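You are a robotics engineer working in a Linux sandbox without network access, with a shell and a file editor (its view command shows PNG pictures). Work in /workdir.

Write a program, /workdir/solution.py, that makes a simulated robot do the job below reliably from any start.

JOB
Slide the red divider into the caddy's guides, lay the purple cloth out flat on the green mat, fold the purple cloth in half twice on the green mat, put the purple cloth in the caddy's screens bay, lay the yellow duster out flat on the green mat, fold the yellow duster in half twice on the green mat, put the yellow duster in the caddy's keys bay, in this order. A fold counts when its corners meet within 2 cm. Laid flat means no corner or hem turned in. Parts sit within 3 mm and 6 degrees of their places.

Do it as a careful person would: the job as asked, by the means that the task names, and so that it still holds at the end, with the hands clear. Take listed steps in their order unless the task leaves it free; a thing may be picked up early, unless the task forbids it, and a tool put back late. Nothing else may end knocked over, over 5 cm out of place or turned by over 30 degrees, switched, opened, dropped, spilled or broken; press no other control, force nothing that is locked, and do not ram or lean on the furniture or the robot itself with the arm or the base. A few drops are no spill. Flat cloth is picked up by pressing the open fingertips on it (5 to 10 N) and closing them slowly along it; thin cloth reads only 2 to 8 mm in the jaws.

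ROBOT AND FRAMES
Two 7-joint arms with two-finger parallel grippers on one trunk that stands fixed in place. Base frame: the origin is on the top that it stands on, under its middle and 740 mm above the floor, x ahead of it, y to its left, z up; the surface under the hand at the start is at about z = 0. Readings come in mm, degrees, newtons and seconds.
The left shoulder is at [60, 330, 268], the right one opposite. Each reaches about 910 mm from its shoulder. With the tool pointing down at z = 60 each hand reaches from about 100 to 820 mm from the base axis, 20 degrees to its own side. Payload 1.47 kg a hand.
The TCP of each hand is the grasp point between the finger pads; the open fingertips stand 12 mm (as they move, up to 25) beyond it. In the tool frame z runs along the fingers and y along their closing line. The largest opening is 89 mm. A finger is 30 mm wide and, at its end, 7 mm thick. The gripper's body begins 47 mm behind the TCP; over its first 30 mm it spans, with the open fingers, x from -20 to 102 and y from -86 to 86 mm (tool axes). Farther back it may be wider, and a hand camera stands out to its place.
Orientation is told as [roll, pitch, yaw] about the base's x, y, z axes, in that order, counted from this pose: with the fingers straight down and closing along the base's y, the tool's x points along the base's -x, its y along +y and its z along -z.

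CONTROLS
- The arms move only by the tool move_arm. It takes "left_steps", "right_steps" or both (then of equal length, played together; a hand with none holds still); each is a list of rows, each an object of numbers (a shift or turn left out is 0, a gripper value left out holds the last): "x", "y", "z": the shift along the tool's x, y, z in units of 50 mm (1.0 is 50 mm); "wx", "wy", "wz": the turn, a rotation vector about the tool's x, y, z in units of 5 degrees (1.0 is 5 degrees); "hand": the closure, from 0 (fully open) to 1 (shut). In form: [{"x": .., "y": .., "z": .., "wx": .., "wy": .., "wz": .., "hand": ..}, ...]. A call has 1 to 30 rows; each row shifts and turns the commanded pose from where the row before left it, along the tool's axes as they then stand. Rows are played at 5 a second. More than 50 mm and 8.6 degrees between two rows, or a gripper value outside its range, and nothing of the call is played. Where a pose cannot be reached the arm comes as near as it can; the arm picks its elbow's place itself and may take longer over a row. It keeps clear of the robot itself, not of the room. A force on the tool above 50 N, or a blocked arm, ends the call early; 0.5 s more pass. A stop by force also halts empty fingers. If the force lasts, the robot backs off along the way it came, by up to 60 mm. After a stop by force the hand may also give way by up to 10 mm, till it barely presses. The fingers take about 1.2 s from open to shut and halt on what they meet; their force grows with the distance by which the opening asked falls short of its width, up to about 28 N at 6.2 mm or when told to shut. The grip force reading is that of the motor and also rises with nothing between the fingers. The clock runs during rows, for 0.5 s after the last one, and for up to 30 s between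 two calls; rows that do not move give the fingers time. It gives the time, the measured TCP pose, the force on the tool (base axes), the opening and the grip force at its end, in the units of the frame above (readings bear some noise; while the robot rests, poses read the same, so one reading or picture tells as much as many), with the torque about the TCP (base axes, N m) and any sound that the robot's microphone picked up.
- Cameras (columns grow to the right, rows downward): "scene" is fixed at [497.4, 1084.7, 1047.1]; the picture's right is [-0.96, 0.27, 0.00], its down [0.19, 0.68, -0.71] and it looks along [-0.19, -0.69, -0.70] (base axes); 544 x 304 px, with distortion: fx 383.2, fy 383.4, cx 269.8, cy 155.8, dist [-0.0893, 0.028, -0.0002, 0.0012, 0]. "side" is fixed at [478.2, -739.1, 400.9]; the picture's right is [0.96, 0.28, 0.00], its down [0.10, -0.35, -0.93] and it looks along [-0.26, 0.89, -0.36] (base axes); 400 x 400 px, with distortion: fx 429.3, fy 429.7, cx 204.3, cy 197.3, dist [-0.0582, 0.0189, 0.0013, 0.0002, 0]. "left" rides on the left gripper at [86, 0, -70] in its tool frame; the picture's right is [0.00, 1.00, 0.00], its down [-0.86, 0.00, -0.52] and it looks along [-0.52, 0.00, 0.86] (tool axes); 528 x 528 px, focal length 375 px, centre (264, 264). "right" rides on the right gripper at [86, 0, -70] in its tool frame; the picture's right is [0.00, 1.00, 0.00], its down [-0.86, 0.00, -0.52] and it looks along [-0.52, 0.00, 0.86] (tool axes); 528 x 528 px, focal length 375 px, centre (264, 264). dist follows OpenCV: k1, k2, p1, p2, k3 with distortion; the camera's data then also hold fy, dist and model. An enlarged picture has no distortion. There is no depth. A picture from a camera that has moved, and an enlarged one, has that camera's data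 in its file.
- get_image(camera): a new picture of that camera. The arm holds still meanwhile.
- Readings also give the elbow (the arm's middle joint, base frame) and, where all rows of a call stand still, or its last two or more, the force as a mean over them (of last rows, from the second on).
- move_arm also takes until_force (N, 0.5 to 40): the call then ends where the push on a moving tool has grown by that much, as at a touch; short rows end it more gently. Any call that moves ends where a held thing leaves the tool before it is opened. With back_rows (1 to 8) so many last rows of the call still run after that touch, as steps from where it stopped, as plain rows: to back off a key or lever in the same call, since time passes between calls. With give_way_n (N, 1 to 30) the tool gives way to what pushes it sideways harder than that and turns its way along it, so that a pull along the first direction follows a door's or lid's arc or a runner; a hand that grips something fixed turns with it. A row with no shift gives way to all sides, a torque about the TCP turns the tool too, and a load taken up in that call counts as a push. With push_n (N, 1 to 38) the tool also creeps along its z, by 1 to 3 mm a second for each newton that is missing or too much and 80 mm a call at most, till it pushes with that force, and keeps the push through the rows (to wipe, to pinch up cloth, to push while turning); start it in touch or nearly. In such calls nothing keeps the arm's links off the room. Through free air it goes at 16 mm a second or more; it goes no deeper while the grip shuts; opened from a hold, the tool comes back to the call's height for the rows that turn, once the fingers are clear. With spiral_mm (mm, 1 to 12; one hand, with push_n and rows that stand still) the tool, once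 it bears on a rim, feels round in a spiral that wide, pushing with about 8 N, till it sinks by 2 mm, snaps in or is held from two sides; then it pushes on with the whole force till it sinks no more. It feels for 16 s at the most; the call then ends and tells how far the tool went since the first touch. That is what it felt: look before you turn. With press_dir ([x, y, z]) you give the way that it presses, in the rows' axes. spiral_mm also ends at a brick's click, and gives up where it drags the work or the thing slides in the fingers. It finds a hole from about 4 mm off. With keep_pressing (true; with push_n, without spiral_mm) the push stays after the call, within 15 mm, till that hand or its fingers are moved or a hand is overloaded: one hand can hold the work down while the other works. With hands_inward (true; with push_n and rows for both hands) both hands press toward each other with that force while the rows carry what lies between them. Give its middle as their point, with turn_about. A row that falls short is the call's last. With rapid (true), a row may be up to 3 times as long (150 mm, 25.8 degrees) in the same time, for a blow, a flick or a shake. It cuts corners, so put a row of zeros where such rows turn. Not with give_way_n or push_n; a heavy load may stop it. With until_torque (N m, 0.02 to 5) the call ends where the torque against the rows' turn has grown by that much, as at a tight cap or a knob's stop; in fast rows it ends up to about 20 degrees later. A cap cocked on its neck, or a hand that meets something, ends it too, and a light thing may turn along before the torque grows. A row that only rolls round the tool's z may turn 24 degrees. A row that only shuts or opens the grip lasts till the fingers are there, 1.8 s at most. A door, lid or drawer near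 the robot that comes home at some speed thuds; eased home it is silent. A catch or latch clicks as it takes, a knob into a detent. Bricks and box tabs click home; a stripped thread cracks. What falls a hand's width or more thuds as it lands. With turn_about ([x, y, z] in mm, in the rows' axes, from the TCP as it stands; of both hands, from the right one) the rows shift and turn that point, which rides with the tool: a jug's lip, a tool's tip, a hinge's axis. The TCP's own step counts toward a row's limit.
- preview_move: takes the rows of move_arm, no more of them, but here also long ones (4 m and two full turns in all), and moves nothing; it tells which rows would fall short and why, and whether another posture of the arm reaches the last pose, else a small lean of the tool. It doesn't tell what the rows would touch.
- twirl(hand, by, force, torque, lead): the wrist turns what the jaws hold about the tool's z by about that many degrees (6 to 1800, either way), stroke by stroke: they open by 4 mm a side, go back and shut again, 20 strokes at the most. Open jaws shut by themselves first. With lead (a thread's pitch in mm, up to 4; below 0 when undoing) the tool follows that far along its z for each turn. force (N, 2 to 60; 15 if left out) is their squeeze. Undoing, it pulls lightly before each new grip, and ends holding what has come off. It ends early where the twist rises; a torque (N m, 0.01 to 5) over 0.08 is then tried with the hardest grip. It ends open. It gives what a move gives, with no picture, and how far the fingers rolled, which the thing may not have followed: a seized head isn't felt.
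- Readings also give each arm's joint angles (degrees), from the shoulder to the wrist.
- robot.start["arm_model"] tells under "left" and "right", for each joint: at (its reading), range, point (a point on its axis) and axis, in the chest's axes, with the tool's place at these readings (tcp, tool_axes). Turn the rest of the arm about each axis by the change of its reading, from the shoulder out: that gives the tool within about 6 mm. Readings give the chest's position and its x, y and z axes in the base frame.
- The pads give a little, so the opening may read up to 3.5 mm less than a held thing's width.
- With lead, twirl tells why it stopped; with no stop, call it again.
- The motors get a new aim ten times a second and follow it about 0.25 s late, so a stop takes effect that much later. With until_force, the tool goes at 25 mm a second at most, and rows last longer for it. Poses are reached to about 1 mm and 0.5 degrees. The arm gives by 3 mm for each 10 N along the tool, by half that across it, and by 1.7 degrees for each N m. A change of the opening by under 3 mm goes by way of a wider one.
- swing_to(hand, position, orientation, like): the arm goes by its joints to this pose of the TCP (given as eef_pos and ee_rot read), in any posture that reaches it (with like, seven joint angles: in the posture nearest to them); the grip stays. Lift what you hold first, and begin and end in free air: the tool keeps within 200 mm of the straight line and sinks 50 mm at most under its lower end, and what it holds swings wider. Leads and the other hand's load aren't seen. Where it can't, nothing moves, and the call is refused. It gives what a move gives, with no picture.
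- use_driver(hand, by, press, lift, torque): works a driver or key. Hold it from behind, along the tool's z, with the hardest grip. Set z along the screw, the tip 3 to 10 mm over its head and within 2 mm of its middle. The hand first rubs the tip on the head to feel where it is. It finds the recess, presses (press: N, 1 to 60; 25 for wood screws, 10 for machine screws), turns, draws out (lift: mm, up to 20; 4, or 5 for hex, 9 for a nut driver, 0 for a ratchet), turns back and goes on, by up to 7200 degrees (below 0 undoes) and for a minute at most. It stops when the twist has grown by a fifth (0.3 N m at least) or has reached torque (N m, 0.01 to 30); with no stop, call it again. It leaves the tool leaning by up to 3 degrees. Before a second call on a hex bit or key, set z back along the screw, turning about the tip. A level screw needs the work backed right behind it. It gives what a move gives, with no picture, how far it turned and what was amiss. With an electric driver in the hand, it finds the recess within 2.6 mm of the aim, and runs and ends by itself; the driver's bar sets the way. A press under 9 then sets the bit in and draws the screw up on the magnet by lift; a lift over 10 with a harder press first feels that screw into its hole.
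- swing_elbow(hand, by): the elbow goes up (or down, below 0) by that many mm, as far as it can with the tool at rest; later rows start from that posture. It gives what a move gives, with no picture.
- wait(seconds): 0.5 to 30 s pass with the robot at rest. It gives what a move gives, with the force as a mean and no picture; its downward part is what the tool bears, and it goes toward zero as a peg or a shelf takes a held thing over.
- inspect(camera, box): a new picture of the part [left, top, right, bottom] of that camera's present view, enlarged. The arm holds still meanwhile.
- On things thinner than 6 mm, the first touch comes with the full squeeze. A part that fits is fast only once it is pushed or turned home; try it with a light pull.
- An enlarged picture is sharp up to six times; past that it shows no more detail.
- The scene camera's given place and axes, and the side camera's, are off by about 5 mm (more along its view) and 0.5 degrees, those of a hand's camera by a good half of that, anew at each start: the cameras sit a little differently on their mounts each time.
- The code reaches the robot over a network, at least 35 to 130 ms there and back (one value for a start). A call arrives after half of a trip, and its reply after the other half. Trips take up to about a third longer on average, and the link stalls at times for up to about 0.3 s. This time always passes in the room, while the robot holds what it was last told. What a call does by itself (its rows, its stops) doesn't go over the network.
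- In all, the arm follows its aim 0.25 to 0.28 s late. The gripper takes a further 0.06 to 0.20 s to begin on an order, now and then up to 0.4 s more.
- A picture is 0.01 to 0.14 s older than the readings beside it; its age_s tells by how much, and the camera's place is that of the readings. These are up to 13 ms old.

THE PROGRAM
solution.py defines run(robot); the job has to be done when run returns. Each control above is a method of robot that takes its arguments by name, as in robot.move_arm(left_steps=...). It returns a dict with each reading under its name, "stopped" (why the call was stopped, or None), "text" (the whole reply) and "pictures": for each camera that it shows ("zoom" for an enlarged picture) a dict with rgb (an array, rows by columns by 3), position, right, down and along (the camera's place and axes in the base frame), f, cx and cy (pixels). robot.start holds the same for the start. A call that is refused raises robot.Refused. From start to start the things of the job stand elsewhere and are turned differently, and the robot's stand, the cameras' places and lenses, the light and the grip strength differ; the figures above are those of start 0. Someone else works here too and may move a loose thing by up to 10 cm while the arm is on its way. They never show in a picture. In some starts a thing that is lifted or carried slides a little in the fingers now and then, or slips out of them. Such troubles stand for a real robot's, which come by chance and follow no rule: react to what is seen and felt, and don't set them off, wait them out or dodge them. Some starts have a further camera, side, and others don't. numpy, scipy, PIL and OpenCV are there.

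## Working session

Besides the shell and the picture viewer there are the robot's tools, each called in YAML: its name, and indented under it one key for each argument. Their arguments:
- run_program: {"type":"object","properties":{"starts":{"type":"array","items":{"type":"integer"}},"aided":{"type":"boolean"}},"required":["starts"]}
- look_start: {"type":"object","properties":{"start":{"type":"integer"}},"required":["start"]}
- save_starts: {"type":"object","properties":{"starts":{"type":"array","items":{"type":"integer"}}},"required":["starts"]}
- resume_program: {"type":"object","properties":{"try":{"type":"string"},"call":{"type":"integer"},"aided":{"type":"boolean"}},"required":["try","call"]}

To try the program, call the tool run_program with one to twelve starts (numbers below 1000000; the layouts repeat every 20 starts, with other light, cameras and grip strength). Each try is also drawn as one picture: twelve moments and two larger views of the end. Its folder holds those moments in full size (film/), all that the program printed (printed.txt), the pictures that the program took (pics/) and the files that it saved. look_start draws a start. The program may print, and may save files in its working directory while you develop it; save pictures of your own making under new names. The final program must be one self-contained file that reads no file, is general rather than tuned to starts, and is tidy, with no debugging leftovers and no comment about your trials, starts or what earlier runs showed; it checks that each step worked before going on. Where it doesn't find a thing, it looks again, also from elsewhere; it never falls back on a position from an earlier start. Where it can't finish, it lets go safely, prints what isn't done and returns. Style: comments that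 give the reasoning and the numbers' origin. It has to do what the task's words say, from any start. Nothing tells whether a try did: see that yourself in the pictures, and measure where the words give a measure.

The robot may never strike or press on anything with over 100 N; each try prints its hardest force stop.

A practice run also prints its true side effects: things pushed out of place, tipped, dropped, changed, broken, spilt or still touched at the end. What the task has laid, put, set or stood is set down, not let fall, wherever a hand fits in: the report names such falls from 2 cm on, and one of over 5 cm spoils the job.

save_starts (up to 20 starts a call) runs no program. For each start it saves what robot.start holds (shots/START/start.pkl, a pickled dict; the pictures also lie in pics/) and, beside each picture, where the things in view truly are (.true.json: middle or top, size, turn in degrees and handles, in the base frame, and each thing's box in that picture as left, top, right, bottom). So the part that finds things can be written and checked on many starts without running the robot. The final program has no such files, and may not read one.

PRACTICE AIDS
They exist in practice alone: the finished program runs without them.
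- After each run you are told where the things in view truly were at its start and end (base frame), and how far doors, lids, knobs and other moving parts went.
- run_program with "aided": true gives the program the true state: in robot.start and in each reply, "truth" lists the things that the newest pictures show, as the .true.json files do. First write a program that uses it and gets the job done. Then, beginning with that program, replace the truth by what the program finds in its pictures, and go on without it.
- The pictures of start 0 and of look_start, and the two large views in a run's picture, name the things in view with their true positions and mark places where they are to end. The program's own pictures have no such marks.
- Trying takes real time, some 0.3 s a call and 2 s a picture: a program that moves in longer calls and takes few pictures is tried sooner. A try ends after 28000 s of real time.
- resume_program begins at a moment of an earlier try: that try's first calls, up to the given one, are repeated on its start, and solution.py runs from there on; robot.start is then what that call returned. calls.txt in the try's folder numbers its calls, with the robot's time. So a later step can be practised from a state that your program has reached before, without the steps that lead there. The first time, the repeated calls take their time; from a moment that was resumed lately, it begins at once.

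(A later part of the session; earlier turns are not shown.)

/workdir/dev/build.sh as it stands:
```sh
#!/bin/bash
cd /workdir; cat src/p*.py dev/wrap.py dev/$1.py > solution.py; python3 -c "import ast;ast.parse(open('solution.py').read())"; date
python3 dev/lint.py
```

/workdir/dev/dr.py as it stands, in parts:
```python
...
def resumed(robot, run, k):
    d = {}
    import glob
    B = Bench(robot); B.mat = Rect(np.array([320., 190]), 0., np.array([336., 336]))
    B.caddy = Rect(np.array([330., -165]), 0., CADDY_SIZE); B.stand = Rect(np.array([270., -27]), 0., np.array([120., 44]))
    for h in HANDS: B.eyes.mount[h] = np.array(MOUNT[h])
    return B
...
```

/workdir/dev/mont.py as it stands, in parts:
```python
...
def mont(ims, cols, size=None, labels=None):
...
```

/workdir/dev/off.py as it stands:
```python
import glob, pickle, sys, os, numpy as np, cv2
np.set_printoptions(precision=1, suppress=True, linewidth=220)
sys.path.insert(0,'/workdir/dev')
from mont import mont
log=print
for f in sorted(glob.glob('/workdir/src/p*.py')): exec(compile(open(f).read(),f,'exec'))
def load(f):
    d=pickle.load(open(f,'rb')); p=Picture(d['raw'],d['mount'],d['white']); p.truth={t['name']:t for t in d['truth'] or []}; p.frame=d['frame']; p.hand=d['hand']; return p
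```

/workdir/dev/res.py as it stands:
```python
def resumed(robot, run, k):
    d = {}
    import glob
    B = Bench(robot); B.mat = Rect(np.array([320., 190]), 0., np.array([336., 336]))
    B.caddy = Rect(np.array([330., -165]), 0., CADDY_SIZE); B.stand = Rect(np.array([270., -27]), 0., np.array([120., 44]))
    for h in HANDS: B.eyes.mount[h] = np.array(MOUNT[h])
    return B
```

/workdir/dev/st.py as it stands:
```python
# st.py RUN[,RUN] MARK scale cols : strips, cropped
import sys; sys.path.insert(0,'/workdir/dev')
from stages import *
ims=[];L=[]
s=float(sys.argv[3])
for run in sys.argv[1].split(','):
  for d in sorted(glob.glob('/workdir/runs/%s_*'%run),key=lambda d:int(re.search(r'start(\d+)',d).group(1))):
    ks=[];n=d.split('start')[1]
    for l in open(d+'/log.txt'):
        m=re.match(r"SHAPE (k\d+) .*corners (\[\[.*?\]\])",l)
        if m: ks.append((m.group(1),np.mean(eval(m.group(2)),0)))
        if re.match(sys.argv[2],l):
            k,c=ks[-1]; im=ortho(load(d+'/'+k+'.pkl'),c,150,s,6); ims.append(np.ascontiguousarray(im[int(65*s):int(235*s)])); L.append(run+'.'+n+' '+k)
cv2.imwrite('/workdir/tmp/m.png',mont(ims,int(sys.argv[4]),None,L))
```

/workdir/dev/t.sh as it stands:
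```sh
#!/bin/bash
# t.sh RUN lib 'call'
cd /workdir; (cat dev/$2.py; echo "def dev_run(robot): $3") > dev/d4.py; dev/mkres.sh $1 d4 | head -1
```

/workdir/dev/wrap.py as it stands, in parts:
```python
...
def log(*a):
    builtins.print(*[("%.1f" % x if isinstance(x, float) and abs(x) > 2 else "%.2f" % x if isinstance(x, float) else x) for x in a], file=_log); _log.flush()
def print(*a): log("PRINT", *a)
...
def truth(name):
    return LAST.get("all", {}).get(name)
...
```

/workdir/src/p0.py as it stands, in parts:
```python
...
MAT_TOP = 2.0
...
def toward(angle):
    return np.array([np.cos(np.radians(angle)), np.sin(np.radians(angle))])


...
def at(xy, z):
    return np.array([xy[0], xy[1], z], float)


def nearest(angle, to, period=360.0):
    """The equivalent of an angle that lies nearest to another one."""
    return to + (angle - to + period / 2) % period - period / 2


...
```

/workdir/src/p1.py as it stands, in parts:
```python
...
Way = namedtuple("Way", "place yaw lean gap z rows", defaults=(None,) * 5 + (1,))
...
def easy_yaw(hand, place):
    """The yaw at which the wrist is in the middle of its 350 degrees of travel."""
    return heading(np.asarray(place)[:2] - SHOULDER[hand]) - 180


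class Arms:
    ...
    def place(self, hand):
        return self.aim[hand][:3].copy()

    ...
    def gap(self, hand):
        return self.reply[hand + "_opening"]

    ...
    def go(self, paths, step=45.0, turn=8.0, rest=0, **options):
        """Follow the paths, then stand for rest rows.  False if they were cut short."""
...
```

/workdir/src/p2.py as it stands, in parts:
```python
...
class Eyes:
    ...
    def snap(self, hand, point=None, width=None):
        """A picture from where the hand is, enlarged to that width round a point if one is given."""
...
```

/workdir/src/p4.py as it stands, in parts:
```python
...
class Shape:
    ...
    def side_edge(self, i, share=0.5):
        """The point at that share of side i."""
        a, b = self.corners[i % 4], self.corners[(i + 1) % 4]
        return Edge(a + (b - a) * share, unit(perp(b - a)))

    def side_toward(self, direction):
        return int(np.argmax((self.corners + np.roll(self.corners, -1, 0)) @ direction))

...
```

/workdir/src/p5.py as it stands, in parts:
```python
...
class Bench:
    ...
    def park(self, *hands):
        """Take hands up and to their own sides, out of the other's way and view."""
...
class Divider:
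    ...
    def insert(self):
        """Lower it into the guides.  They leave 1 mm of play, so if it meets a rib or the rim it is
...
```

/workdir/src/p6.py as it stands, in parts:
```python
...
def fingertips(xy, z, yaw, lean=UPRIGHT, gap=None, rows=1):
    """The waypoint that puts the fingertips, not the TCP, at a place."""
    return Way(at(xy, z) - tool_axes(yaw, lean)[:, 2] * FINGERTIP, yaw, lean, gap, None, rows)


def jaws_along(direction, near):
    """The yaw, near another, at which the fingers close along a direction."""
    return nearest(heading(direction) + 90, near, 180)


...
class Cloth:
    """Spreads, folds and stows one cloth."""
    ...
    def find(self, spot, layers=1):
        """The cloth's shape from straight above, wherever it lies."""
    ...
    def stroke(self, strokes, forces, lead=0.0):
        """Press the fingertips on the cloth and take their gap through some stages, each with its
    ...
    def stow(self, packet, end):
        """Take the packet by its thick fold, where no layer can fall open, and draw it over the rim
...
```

```bash
cd /workdir; python3 dev/sum.py 064 | cut -c1-260; cat > dev/ly2.py <<'EOF'
# layer offsets by identity: F1: near-far at left, right; F2/ST: layers 2,3,4 relative to layer 1
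import re,glob,sys
import numpy as np
f=lambda v:','.join('%d'%x for x in v)
for run in sys.argv[1:]:
  for d in sorted(glob.glob('/workdir/runs/%s_*'%run),key=lambda d:int(d.split('start')[1])):
    c=None;out=''
    for l in open(d+'/log.txt'):
        if 'TRUTH' in l and '[[' in l: c=np.array(eval(re.search(r"\[\[.*\]\]",l).group(0)))
        if l.startswith('GRIP1'):
            m=c.mean(0); o=[int(np.argmax((c-m)[:,:2]@v)) for v in ((-1,1),(1,1),(-1,-1),(1,-1))]; out+='\n     ' if out else ''
        if l.startswith('FOLD1'): q=c[o]; out+=' F1 %s %s |'%(f(q[0]-q[1]),f(q[2]-q[3]))
        if l.startswith(('FOLD2','STOWED')):
            q=c[o]; out+=' %s %s %s %s =%d|'%(l[0]+'2T'[l[0]=='S'],f(q[0]-q[1]),f(q[2]-q[1]),f(q[3]-q[1]),np.linalg.norm(q[:,None]-q,axis=2).max())
    if out: print(run+'.'+d.split('start')[1],out)
EOF
python3 dev/ly2.py 064; python3 dev/st.py 064 FOLD1 1.2 5
```

```text
0 {'left': -12.6} 3 5 D S335 part S204 S214 tug i FLAT S212 F1:36 F1:14 lack25 i i i F2:21 (54) ST:31 ST:27 ST:32 | T1121
1 {'left': 12.6} 3 5 D S321 part S206 S222 tug i FLAT S213 F1:31 F1:13 lack36 i i i F2:49 (41) ST:43 ST:32 ST:38 | T1050
2 {'right': -12.6} 3 5 D S314 part S200 S216 tug i i FLAT S214 F1:30 F1:9 lack21 i i i F2:11 (45) ST:32 ST:27 ST:36 | T1149
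3 {'right': 12.6} 3 5 D S325 part S201 S216 tug i i FLAT S215 F1:54 F1:14 lack20 i i i F2:17 (44) ST:22 ST:22 ST:24 | T1127
4 {'left': -12.6} 6 5 D S322 part S202 S217 tug i i FLAT S211 F1:35 F1:13 lack31 i i i F2:21 (26) ST:22 ST:23 ST:22 | T1149
5 {'left': 12.6} 6 5 D S329 part S200 S215 tug i FLAT S211 F1:27 F1:11 lack17 i i i F2:17 (32) ST:20 ST:20 | T1052
6 {'right': -12.6} 6 5 D !#44 S335 part S212 S227 FLAT S211 F1:46 !#94 F1:30 F1:6 lack23 i i i F2:18 (43) ST:26 | T1155
7 {'right': 12.6} 6 5 D S331 part S206 S233 tug FLAT S211 F1:31 F1:5 lack20 i i i F2:9 (51) ST:31 ST:29 ST:34 | T1023
8 {'left': -12.6} 4.5 5 D S318 part S218 S228 tug FLAT S207 F1:32 F1:4 lack18 i i i F2:15 (55) ST:25 ST:25 ST:35 | T1069
9 {'left': 12.6} 4.5 5 D S335 part S216 S231 tug FLAT S202 F1:28 F1:2 lack19 i i i F2:14 (54) ST:25 ST:26 ST:32 | T1065
10 {'right': -12.6} 4.5 5 D S335 part !#55 S223 S228 tug i i tug tug FLAT x S214 F1:24 F1:7 lack29 i i i F2:25 (39) ST:24 ST:25 ST:24 | T1258
11 {'right': 12.6} 4.5 5 D S334 part S218 S228 tug FLAT S213 F1:34 F1:2 lack25 i i i F2:10 (14) ST:11 | T1089
064.0  F1 25,26,8 -2,13,4 | F1 2,-7,13 0,0,5 | F2 -2,-2,3 6,18,6 4,12,6 =21| ST 1,6,5 -6,2,14 -16,-20,7 =31| ST 0,3,1 -5,-3,21 -17,-18,8 =27| ST 0,1,2 -4,-1,32 -16,-6,13 =32|
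064.1  F1 -26,-7,16 -2,-8,6 | F1 -3,-4,12 0,0,6 | F2 -6,-2,1 8,33,9 -23,-5,3 =49| ST -10,-7,2 4,21,10 -24,-12,3 =43| ST -10,-8,6 4,5,11 -24,-12,11 =32| ST -8,-6,10 14,0,27 -21,-14,19 =38|
064.2  F1 -2,-13,9 26,-15,3 | F1 1,-1,9 0,-1,3 | F2 1,5,3 2,10,5 -2,3,10 =11| ST 1,4,3 4,6,7 -15,-20,10 =32| ST 0,0,6 3,0,15 -17,-18,10 =27| ST -2,0,5 6,0,36 -16,-8,20 =36|
064.3  F1 4,33,5 -44,31,5 | F1 -2,0,14 -2,2,7 | F2 -2,2,5 7,10,12 1,3,13 =17| ST -3,1,8 1,-6,16 -11,-16,12 =22| ST -3,1,8 0,-6,17 -11,-16,12 =22| ST -4,2,4 2,-5,24 -11,-10,15 =24|
064.4  F1 27,23,3 5,16,12 | F1 2,-4,11 4,3,13 | F2 -2,1,0 7,16,0 -7,3,10 =21| ST 1,7,1 18,12,2 5,-2,14 =22| ST 2,8,0 19,13,2 6,-2,14 =23| ST 1,7,1 18,12,2 5,-2,14 =22|
064.5  F1 -26,-5,6 3,-12,3 | F1 -7,-5,7 2,-3,3 | F2 -7,-1,0 -9,13,7 -14,1,4 =17| ST -7,-7,3 2,9,12 -4,-5,11 =20| ST -7,-6,3 3,9,12 -4,-4,11 =20|
064.6  F1 0,-19,1 42,-18,-7 | F1 1,-11,1 27,-12,-7 | F1 2,-1,1 3,0,-6 | F2 3,5,0 14,11,4 6,11,7 =18| ST -1,1,1 24,7,8 8,4,6 =26|
064.7  F1 -1,17,0 -28,15,-2 | F1 -1,0,0 -3,3,3 | F2 -1,4,0 0,8,3 0,5,8 =9| ST 0,8,0 3,10,5 -14,-17,7 =31| ST -1,1,1 5,1,23 -14,-15,8 =29| ST 3,0,5 13,0,32 -6,-9,13 =34|
064.8  F1 29,14,0 -6,15,0 | F1 2,0,1 3,3,0 | F2 2,4,0 8,12,5 4,4,8 =15| ST 3,6,0 7,9,7 -10,-10,4 =25| ST 1,2,0 7,2,21 -10,-10,7 =25| ST 0,0,3 11,0,34 -9,-4,16 =35|
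064.9  F1 -27,-8,0 5,-9,-1 | F1 -2,1,0 0,1,1 | F2 -5,3,1 8,9,4 3,0,9 =14| ST -2,12,0 5,14,3 -8,-7,9 =25| ST -2,9,1 9,9,23 -6,-4,12 =26| ST -3,3,0 8,3,31 -6,-4,16 =32|
064.10  F1 0,-10,0 20,-11,-9 | F1 1,-2,1 5,-1,-6 | F2 2,2,0 17,14,12 7,13,8 =25| ST 2,15,0 13,14,16 0,6,6 =24| ST 3,15,0 14,14,16 -1,6,7 =25| ST 3,15,0 14,13,16 -1,6,7 =24|
064.11  F1 1,16,0 -30,16,-6 | F1 -1,1,0 -1,2,1 | F2 -1,4,0 -3,8,5 -1,6,8 =10| ST 2,7,0 -1,4,5 -2,1,9 =11|
```

View /workdir/tmp/m.png

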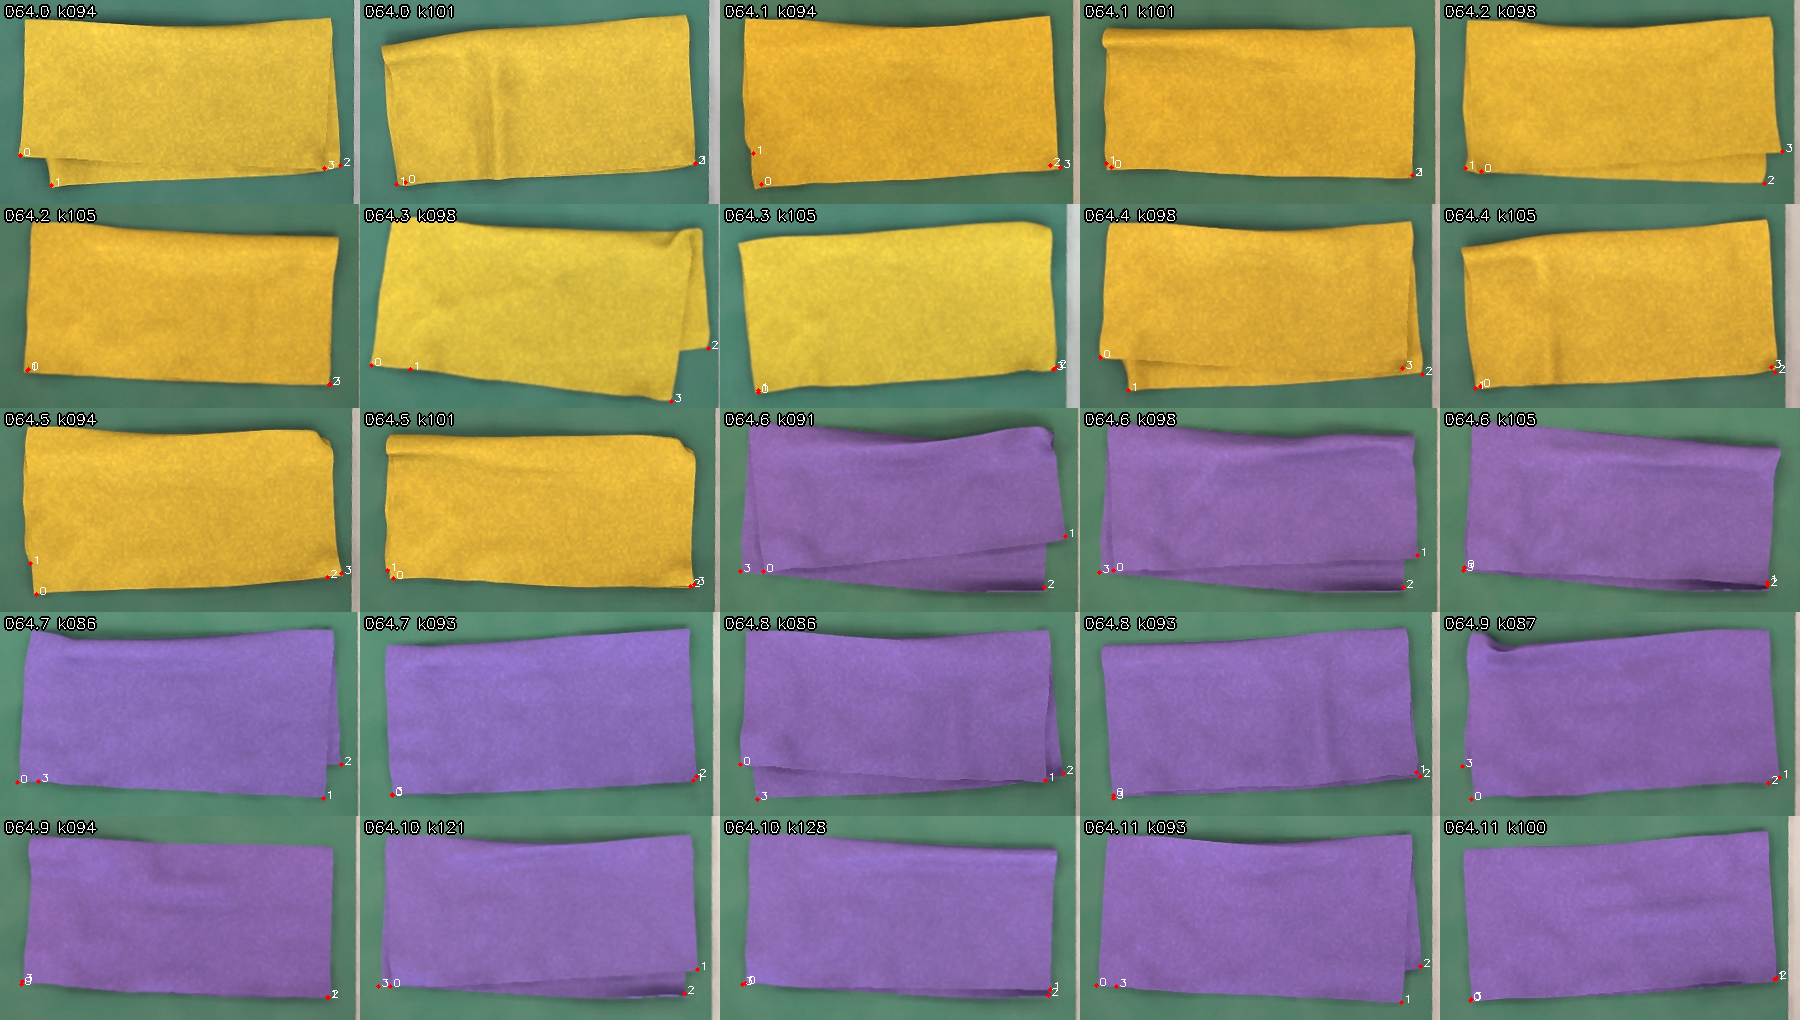

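```bash
cd /workdir && cat > dev/sb.py <<'EOF'
import re,glob,sys
import numpy as np
rows=[]
for d in sorted(glob.glob('/workdir/runs/*')):
    try: L=open(d+'/log.txt').readlines()
    except: continue
    c=None;f2=None
    for l in L:
        if 'TRUTH' in l and '[[' in l:
            try: c=np.array(eval(re.search(r"\[\[.*\]\]",l).group(0)))
            except: pass
        if l.startswith('FOLD2'): f2=c; tk=[]
        if l.startswith('TAKE') and f2 is not None: tk.append(re.sub(r"[{}':a-zA-Z\n]","",l).split())
        if l.startswith('STOWED') and f2 is not None and tk:
            D=lambda q:int(np.linalg.norm(q[:,None]-q,axis=2).max())
            if D(f2)<24: rows.append((tk[-1][0],len(tk),tk[-1][-1],d.split('/')[-1].replace('_start','.'),D(f2),D(c)))
            f2=None
import itertools
for k,g in itertools.groupby(sorted(rows),key=lambda r:r[:2]): print(k,' '.join('%s[%s]%d>%d'%(r[3],r[2],r[4],r[5]) for r in g))
EOF
python3 dev/sb.py; cat dev/mkres.sh; grep -n "def resumed" -A14 dev/*.py | head -30; sed -n '118,121p' runs/063_start9/calls.txt;  sed -n '129,131p' runs/063_start5/calls.txt
```

```text
('23', 1) 045.24[3.3]9>9
('23.0', 1) 051.9[1.9]21>39 051.16[2.3]14>20 063.7[2.5]7>17 064.7[2.6]9>31 051.18[2.7]10>22 064.3[2.7]17>22 054.11[2.8]15>17 063.11[2.8]13>18 051.10[2.9]10>12 051.11[2.9]15>10 051.19[2.9]14>24 064.4[2.9]21>22 048.3[3.0]15>17 064.2[3.0]11>32 064.8[3.0]15>25 048.6[3.1]14>14 051.14[3.1]18>23 051.16[3.1]5>33 054.4[3.1]11>40 063.3[3.1]17>15 063.8[3.1]20>16 064.0[3.1]21>31 048.0[3.2]21>13 048.4[3.3]16>22 063.5[3.3]15>23 064.6[3.3]18>26 048.8[3.4]16>25 051.13[3.4]11>29 063.9[3.5]9>17 064.5[3.6]17>20 048.4[4.1]23>15 048.9[4.1]15>14 064.11[4.9]10>11
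('25', 1) 046.24[2.0]9>134
('26.0', 3) 051.19[3.2]13>37
('27', 1) 047.24[10.0]9>156
('28.0', 1) 028.25[2.3]13>24 028.29[2.9]17>34 028.24[3.8]19>17
('31.0', 2) 064.9[2.3]14>25
('36.0', 1) 044.31[10.1]21>29 039.24[2.5]22>28 044.29[3.3]13>29 044.24[7.8]9>28 044.26[8.0]23>15 044.23[8.6]10>73
#!/bin/bash
# mkres.sh RUN body.py  -> solution.py with that run's calibration
cd /workdir
python3 - $1 > dev/dr.py <<'P'
import sys,re
t=open('/workdir/runs/'+sys.argv[1]+'/log.txt').read()
print("MOUNT =",{h:eval(l)[:6] for h,l in re.findall(r"CALIB (\w+) (\[.*?\])",t)})
P
cat dev/res.py dev/$2.py >> dev/dr.py; dev/build.sh dr
dev/dr.py:2:def resumed(robot, run, k):
dev/dr.py-3-    d = {}
dev/dr.py-4-    import glob
dev/dr.py-5-    B = Bench(robot); B.mat = Rect(np.array([320., 190]), 0., np.array([336., 336]))
dev/dr.py-6-    B.caddy = Rect(np.array([330., -165]), 0., CADDY_SIZE); B.stand = Rect(np.array([270., -27]), 0., np.array([120., 44]))
dev/dr.py-7-    for h in HANDS: B.eyes.mount[h] = np.array(MOUNT[h])
dev/dr.py-8-    return B
dev/dr.py-9-def peek(B, h, C, w=110):
dev/dr.py-10-    B.eyes.snap(h, B.arms.place(h) - (0, 0, 22), w); tlog(C.colour)
dev/dr.py-11-def try_release(robot, force, gap, drift, colour="yellow"):
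dev/dr.py-12-    B = resumed(robot, 0, 0); A = B.arms; C = Cloth(B, colour, colour)
dev/dr.py-13-    peek(B, "left", C); peek(B, "right", C)
dev/dr.py-14-    outs = {h: toward(nearest(A.yaw(h) + 90, 45 * (h == "left"), 180)) for h in HANDS}
dev/dr.py-15-    A.go({h: Way(z=30) for h in HANDS})
dev/dr.py-16-    A.go({h: [Way(rows=5)] + [Way(A.place(h)[:2] + outs[h] * g * drift, gap=g) for g in np.linspace(6, gap, 6)] for h in HANDS}, push_n=force, rest=2)
--
dev/res.py:1:def resumed(robot, run, k):
dev/res.py-2-    d = {}
dev/res.py-3-    import glob
dev/res.py-4-    B = Bench(robot); B.mat = Rect(np.array([320., 190]), 0., np.array([336., 336]))
dev/res.py-5-    B.caddy = Rect(np.array([330., -165]), 0., CADDY_SIZE); B.stand = Rect(np.array([270., -27]), 0., np.array([120., 44]))
dev/res.py-6-    for h in HANDS: B.eyes.mount[h] = np.array(MOUNT[h])
dev/res.py-7-    return B
118 276.0 s move_arm
119 276.1 s inspect
120 279.0 s move_arm
121 284.4 s move_arm
129 306.1 s move_arm
130 306.2 s inspect
131 309.2 s move_arm
```

```bash
cd /workdir && cat > dev/rs.py <<'EOF'
def setup(robot):
    B = resumed(robot, 0, 0); B.track_caddy = lambda: B.eyes.snap("right")
    t = {t["name"]: t for t in robot.start["truth"]}
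    colour = "yellow" if "yellow duster" in t and t["yellow duster"]["centre"][1] < 380 else "purple"
    return B, B.arms, Cloth(B, colour, colour), 1 if colour == "yellow" else -1
def order(C):
    return [0, 1, 3, 2] if C.colour == "yellow" else [0, 3, 1, 2]
def report(C, mark):
    q = np.array(truth(C.colour + (" cloth" if C.colour == "purple" else " duster"))["own_corners"])[order(C)]
    f = lambda v: ','.join('%d' % x for x in v)
    log("RES", mark, f(q[0] - q[1]), f(q[2] - q[1]), f(q[3] - q[1]), "=%d" % np.linalg.norm(q[:, None] - q, axis=2).max())
def watch_clamp(robot, bite, force, tilt, lead, share):
    B, A, C, end = setup(robot); h = "right"
    p = C.find(np.array([365., 230]), 4); report(C, "F2"); B.park("left")
    e = p.side_edge(p.side_toward(-C.left), share); yaw = nearest(jaws_along(e.inward, 0), easy_yaw(h, e.place))
    c = p.side_edge(p.side_toward(-C.left), 0).place + e.inward * bite * 0.7
    pic = lambda z=8: (B.eyes.snap(h, at(c, z), 70), log("PIC k%03d" % CALLS[0], A.gap(h)))
    out = -e.inward
    C.stroke({h: (e.place + e.inward * bite, out, yaw, tilt, [bite + 8])}, []); pic()
    start = A.place(h)[:2] - out * lead
    A.go({h: Way(rows=8)}, push_n=force); pic()
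    gaps = np.linspace(bite + 8, 0, int((bite + 8) / 4) + 1)[1:]
    for g in gaps:
        A.go({h: Way(start + out * (g - bite - 8) / 2, gap=g)}, push_n=force if g > bite / 2 else 6); pic()
    s = A.place(h)[:2]
    A.go({h: Way(A.place(h) + at(2 * e.inward, 12), gap=0)}, step=7, rest=1); pic(20)
    A.go({h: fingertips(s + e.inward * 10, 50, yaw)}, step=20); pic(55)
    A.go({h: [fingertips(s + e.inward * d, z, yaw) for d, z in ((40, 95), (60, 170))]}, step=20); pic(175); report(C, "hang")
EOF
dev/t.sh 063_start9 rs 'watch_clamp(robot,23,10,2,2,0.16)' 2>/dev/null
```

```text
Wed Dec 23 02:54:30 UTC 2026
```

resume_program:
  try: "063_start9"
  call: 119
  aided: true

```text
start 9: the program ran to its end; ended at 303 s after 30 calls; force stops 0; side effects: screen cloth is still touched; picture: runs/065_start9/film.png
truly, at the start (base frame, mm): red divider middle [292.0, -31.0, 34.0], turned 5.0 degrees; purple cloth middle [249.0, 497.0, 20.0], its own corners [[263.0, 506.0, 1.0], [242.0, 410.0, 1.0], [243.0, 420.0, 2.0], [193.0, 580.0, 1.0]], 21% lying open; green mat top [320.0, 190.0, 2.0], turned 90.0 degrees; caddy's screens bay top [240.0, -165.0, 4.0], turned -90.0 degrees; yellow duster middle [456.0, 494.0, 20.0], its own corners [[497.0, 484.0, 1.0], [463.0, 382.0, 1.0], [393.0, 466.0, 38.0], [493.0, 584.0, 1.0]], 28% lying open; caddy's keys bay top [420.0, -165.0, 4.0], turned -90.0 degrees; divider stand middle [292.0, -31.0, 11.0], turned 5.0 degrees; cleaning caddy middle [330.0, -165.0, 23.0], turned -90.0 degrees
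truly, at the end (base frame, mm): red divider middle [292.0, -31.0, 34.0], turned 5.0 degrees; purple cloth middle [360.0, 253.0, 113.0], its own corners [[308.0, 232.0, 57.0], [301.0, 243.0, 61.0], [297.0, 245.0, 73.0], [313.0, 223.0, 61.0]], 8% lying open; green mat top [320.0, 190.0, 2.0], turned 90.0 degrees; caddy's screens bay top [240.0, -165.0, 4.0], turned -90.0 degrees; yellow duster middle [456.0, 494.0, 20.0], its own corners [[497.0, 484.0, 1.0], [463.0, 382.0, 1.0], [393.0, 466.0, 38.0], [493.0, 584.0, 1.0]], 28% lying open; caddy's keys bay top [420.0, -165.0, 4.0], turned -90.0 degrees; divider stand middle [292.0, -31.0, 11.0], turned 5.0 degrees
```

resume_program:
  try: "063_start5"
  call: 130
  aided: true

```text
start 5: the program ran to its end; ended at 335 s after 30 calls; force stops 0; side effects: duster is still touched; picture: runs/066_start5/film.png
truly, at the start (base frame, mm): red divider middle [286.0, -30.0, 34.0], turned -1.0 degrees; purple cloth middle [248.0, 497.0, 20.0], its own corners [[263.0, 506.0, 1.0], [242.0, 410.0, 1.0], [242.0, 420.0, 2.0], [193.0, 580.0, 1.0]], 21% lying open; green mat top [320.0, 190.0, 2.0], turned 90.0 degrees; caddy's screens bay top [240.0, -165.0, 4.0], turned -90.0 degrees; yellow duster middle [456.0, 494.0, 20.0], its own corners [[497.0, 484.0, 1.0], [463.0, 382.0, 1.0], [393.0, 466.0, 38.0], [493.0, 584.0, 1.0]], 28% lying open; caddy's keys bay top [420.0, -165.0, 4.0], turned -90.0 degrees; divider stand middle [286.0, -30.0, 11.0], turned -1.0 degrees; cleaning caddy middle [330.0, -165.0, 23.0], turned -90.0 degrees
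truly, at the end (base frame, mm): red divider middle [286.0, -30.0, 34.0], turned -1.0 degrees; purple cloth middle [248.0, 497.0, 20.0], its own corners [[263.0, 506.0, 1.0], [242.0, 410.0, 1.0], [242.0, 420.0, 2.0], [193.0, 580.0, 1.0]], 21% lying open; green mat top [320.0, 190.0, 2.0], turned 90.0 degrees; caddy's screens bay top [240.0, -165.0, 4.0], turned -90.0 degrees; yellow duster middle [352.0, 241.0, 109.0], its own corners [[290.0, 233.0, 60.0], [313.0, 205.0, 72.0], [283.0, 243.0, 71.0], [288.0, 241.0, 63.0]], 8% lying open; caddy's keys bay top [420.0, -165.0, 4.0], turned -90.0 degrees; divider stand middle [286.0, -30.0, 11.0], turned -1.0 degrees
```

```bash
ls -td /workdir/runs/* | head -3
```

```text
/workdir/runs/066_start5
/workdir/runs/065_start9
/workdir/runs/064_start10
```

```bash
cd /workdir && grep -h "^RES\|^PIC" runs/065_start9/log.txt runs/066_start5/log.txt | tr '\n' ' '; tail -1 runs/066_start5/log.txt | cut -c1-80; grep "mv#" runs/066_start5/log.txt | tail -1 | cut -c1-40; cat > dev/pc.py <<'EOF'
import sys; sys.path.insert(0,'/workdir/dev')
from stages import *
ims=[];L=[]
for r in sys.argv[3:]:
  for d in sorted(glob.glob('/workdir/runs/%s*'%r)):
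    for k,g in re.findall(r"PIC (k\d+) ?(\S*)",open(d+'/log.txt').read()):
        im=np.ascontiguousarray(load(d+'/'+k+'.pkl').raw['rgb'][:,:,::-1]); im=(255*(im/255.)**0.7).astype(np.uint8)
        ims.append(cv2.resize(im,(int(sys.argv[2]),)*2)); L.append(d.split('/')[-1]+' '+g)
cv2.imwrite('/workdir/tmp/m.png',mont(ims,int(sys.argv[1]),None,L))
EOF
python3 dev/pc.py 6 300 065 066; nproc; uptime
```

```text
RES F2 -1,1,1 3,8,3 0,2,5 =9 PIC k008 31.3 PIC k010 32.0 PIC k012 27.3 PIC k014 23.0 PIC k016 17.6 PIC k018 14.0 PIC k020 10.6 PIC k022 6.8 PIC k024 4.4 PIC k026 3.6 PIC k028 3.6 PIC k030 3.6 RES hang -6,9,-4 -13,21,0 -17,22,12 =30 RES F2 2,7,5 5,11,10 0,5,11 =15 PIC k008 30.7 PIC k010 31.7 PIC k012 27.4 PIC k014 22.7 PIC k016 17.9 PIC k018 14.8 PIC k020 9.7 PIC k022 6.3 PIC k024 4.0 PIC k026 3.5 PIC k028 3.5 PIC k030 3.5 RES hang -19,28,-13 -21,34,-9 -25,35,-2 =43 END real 877.9
  mv#29 7 t=334.8 T=876 r [328.4 246.9 1
2
 03:27:56 up 14:06,  0 users,  load average: 0.07, 0.02, 0.00
```

View /workdir/tmp/m.png

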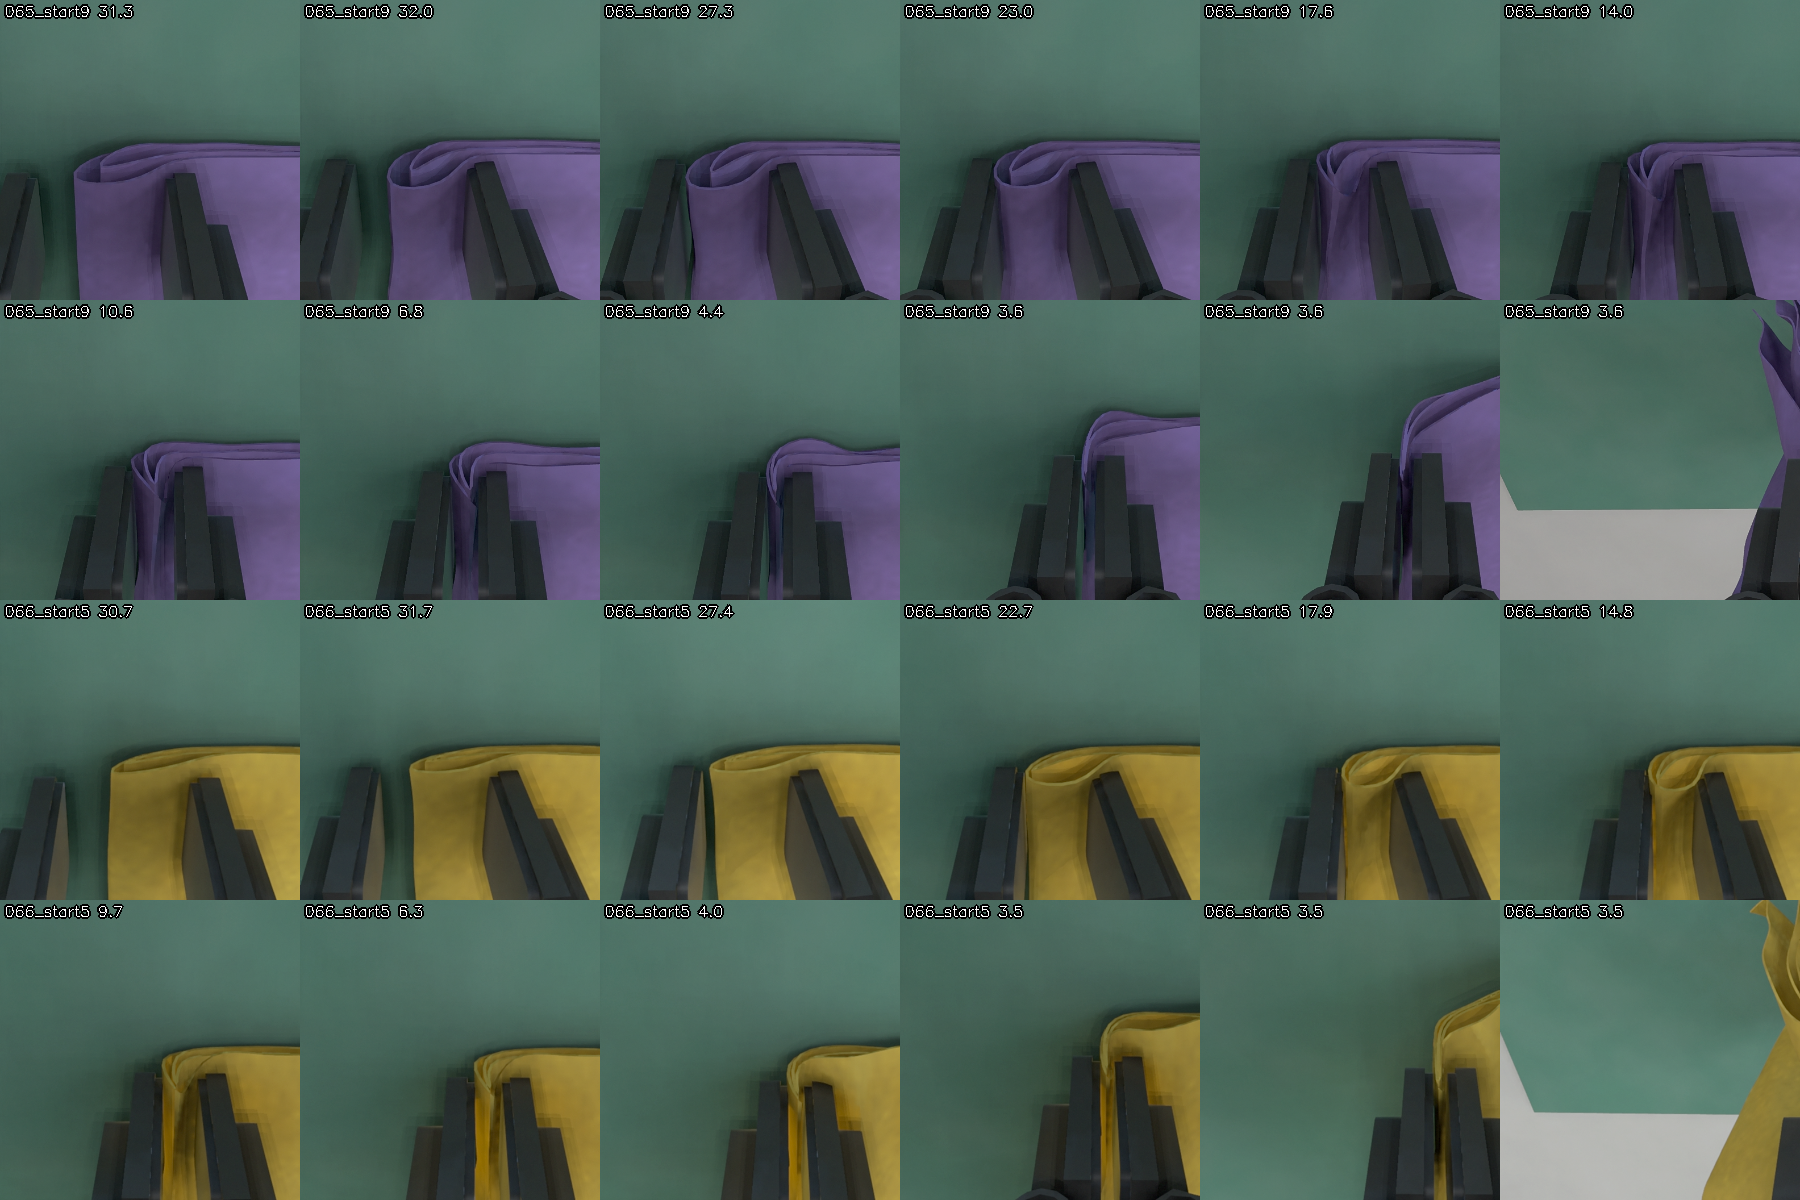

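```bash
cd /workdir && cat >> dev/rs.py <<'EOF'
def try_stow(robot, bite=23, lead=2, lean=0, at_gap=14, adv=0, share=0.5, force=10, pics=1):
    B, A, C, end = setup(robot); h = "right"
    p = C.find(np.array([365., 230]), 4); report(C, "F2")
    def take(grips, *_):
        _, yaw = grips[h]; e = p.side_edge(p.side_toward(-C.left), share); out = -e.inward
        pic = lambda: pics and (B.eyes.snap(h, at(e.place + e.inward * 10 - toward(yaw) * 45, 8), 90), log("PIC k%03d" % CALLS[0], A.gap(h)))
        if lean:
            C.stroke({h: (e.place + e.inward * bite, out, yaw, 2, (bite + 8, at_gap))}, [force], lead); pic()
            tip = A.place(h)[:2] + out * at_gap / 2
            def pose(a, g, d=0, up=0, **k):
                s, c = np.sin(np.radians(a)), np.cos(np.radians(a))
                return fingertips(tip - out * (g / 2 * c + d), MAT_TOP + 1 + (7 + g / 2) * s + up, yaw, out * a, **k)
            A.go({h: [pose(a, at_gap, adv * a / lean) for a in np.linspace(0, lean, 8)[1:]]}, rest=1); pic()
            A.go({h: pose(lean, 3, adv, gap=0, rows=2)}, rest=4); pic()
        else:
            C.stroke({h: (e.place + e.inward * bite, out, yaw, 2, (bite + 8, bite / 2, 0))}, [force, 6], lead); pic()
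        A.go({h: Way(A.place(h) + at(2 * e.inward, 12), gap=0)}, step=7, rest=1)
        log("RES grip", A.gap(h))
        return True
    C.take = take
    C.stow(p, end); report(C, "ST"); log("PIC k%03d" % CALLS[0])
EOF
dev/t.sh 063_start9 rs 'try_stow(robot,bite=27,lean=45,at_gap=13)' 2>/dev/null; grep CALIB runs/063_start[59]/log.txt | cut -c1-120
```

```text
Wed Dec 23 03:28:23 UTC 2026
runs/063_start5/log.txt:CALIB left [-3.18, 0.94, 5.14, -0.12, 0.09, 0.13, 319.96, 191.38, 179.86, 337.41, 337.4] 0.88 0.
runs/063_start5/log.txt:CALIB right [-3.23, -0.85, -1.98, -0.13, 0.08, -0.3, 319.43, 191.44, 89.96, 337.92, 337.87] 0.89
runs/063_start9/log.txt:CALIB left [-0.05, -0.94, -0.02, -0.49, 0.08, 0.23, 321.05, 189.52, 89.88, 337.0, 336.89] 0.87 0
runs/063_start9/log.txt:CALIB right [3.36, -0.83, -3.1, -0.3, 0.04, -0.15, 321.73, 189.89, 180.02, 337.97, 337.98] 0.89 
```

resume_program:
  try: "063_start9"
  call: 119
  aided: true

```text
start 9: the program ran to its end; ended at 314 s after 21 calls; force stops 0; side effects: none; picture: runs/067_start9/film.png
truly, at the start (base frame, mm): red divider middle [292.0, -31.0, 34.0], turned 5.0 degrees; purple cloth middle [249.0, 497.0, 20.0], its own corners [[263.0, 506.0, 1.0], [242.0, 410.0, 1.0], [243.0, 420.0, 2.0], [193.0, 580.0, 1.0]], 21% lying open; green mat top [320.0, 190.0, 2.0], turned 90.0 degrees; caddy's screens bay top [240.0, -165.0, 4.0], turned -90.0 degrees; yellow duster middle [456.0, 494.0, 20.0], its own corners [[497.0, 484.0, 1.0], [463.0, 382.0, 1.0], [393.0, 466.0, 38.0], [493.0, 584.0, 1.0]], 28% lying open; caddy's keys bay top [420.0, -165.0, 4.0], turned -90.0 degrees; divider stand middle [292.0, -31.0, 11.0], turned 5.0 degrees; cleaning caddy middle [330.0, -165.0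, 23.0], turned -90.0 degrees
truly, at the end (base frame, mm): red divider middle [292.0, -31.0, 34.0], turned 5.0 degrees; purple cloth middle [240.0, -160.0, 7.0], its own corners [[186.0, -92.0, 5.0], [187.0, -91.0, 12.0], [173.0, -111.0, 12.0], [185.0, -97.0, 5.0]], 28% lying open; green mat top [320.0, 190.0, 2.0], turned 90.0 degrees; caddy's screens bay top [240.0, -165.0, 4.0], turned -90.0 degrees; yellow duster middle [456.0, 494.0, 20.0], its own corners [[497.0, 484.0, 1.0], [463.0, 382.0, 1.0], [393.0, 466.0, 38.0], [493.0, 584.0, 1.0]], 28% lying open; caddy's keys bay top [420.0, -165.0, 4.0], turned -90.0 degrees; cleaning caddy middle [330.0, -165.0, 23.0], turned -90.0 degrees; divider stand middle [292.0, -31.0, 11.0], turned 5.0 degrees; lead plug middle [188.0, -398.0, 7.0], turned 0.0 degrees; lead plug middle [260.0, -408.0, 7.0], turned 0.0 degrees; lead plug middle [224.0, -448.0, 7.0], turned 0.0 degrees; lead plug middle [296.0, -428.0, 7.0], turned 0.0 degrees; lead plug middle [152.0, -458.0, 7.0], turned 0.0 degrees
```

```bash
cd /workdir; grep -h "^RES\|^END" $(ls -td runs/* | head -1)/log.txt; python3 dev/pc.py 4 400 067
```

```text
RES F2 -1,1,1 3,8,3 0,2,5 =9
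RES grip 2.6
RES ST 1,5,0 2,6,7 -12,-14,7 =24
END real 149.7
```

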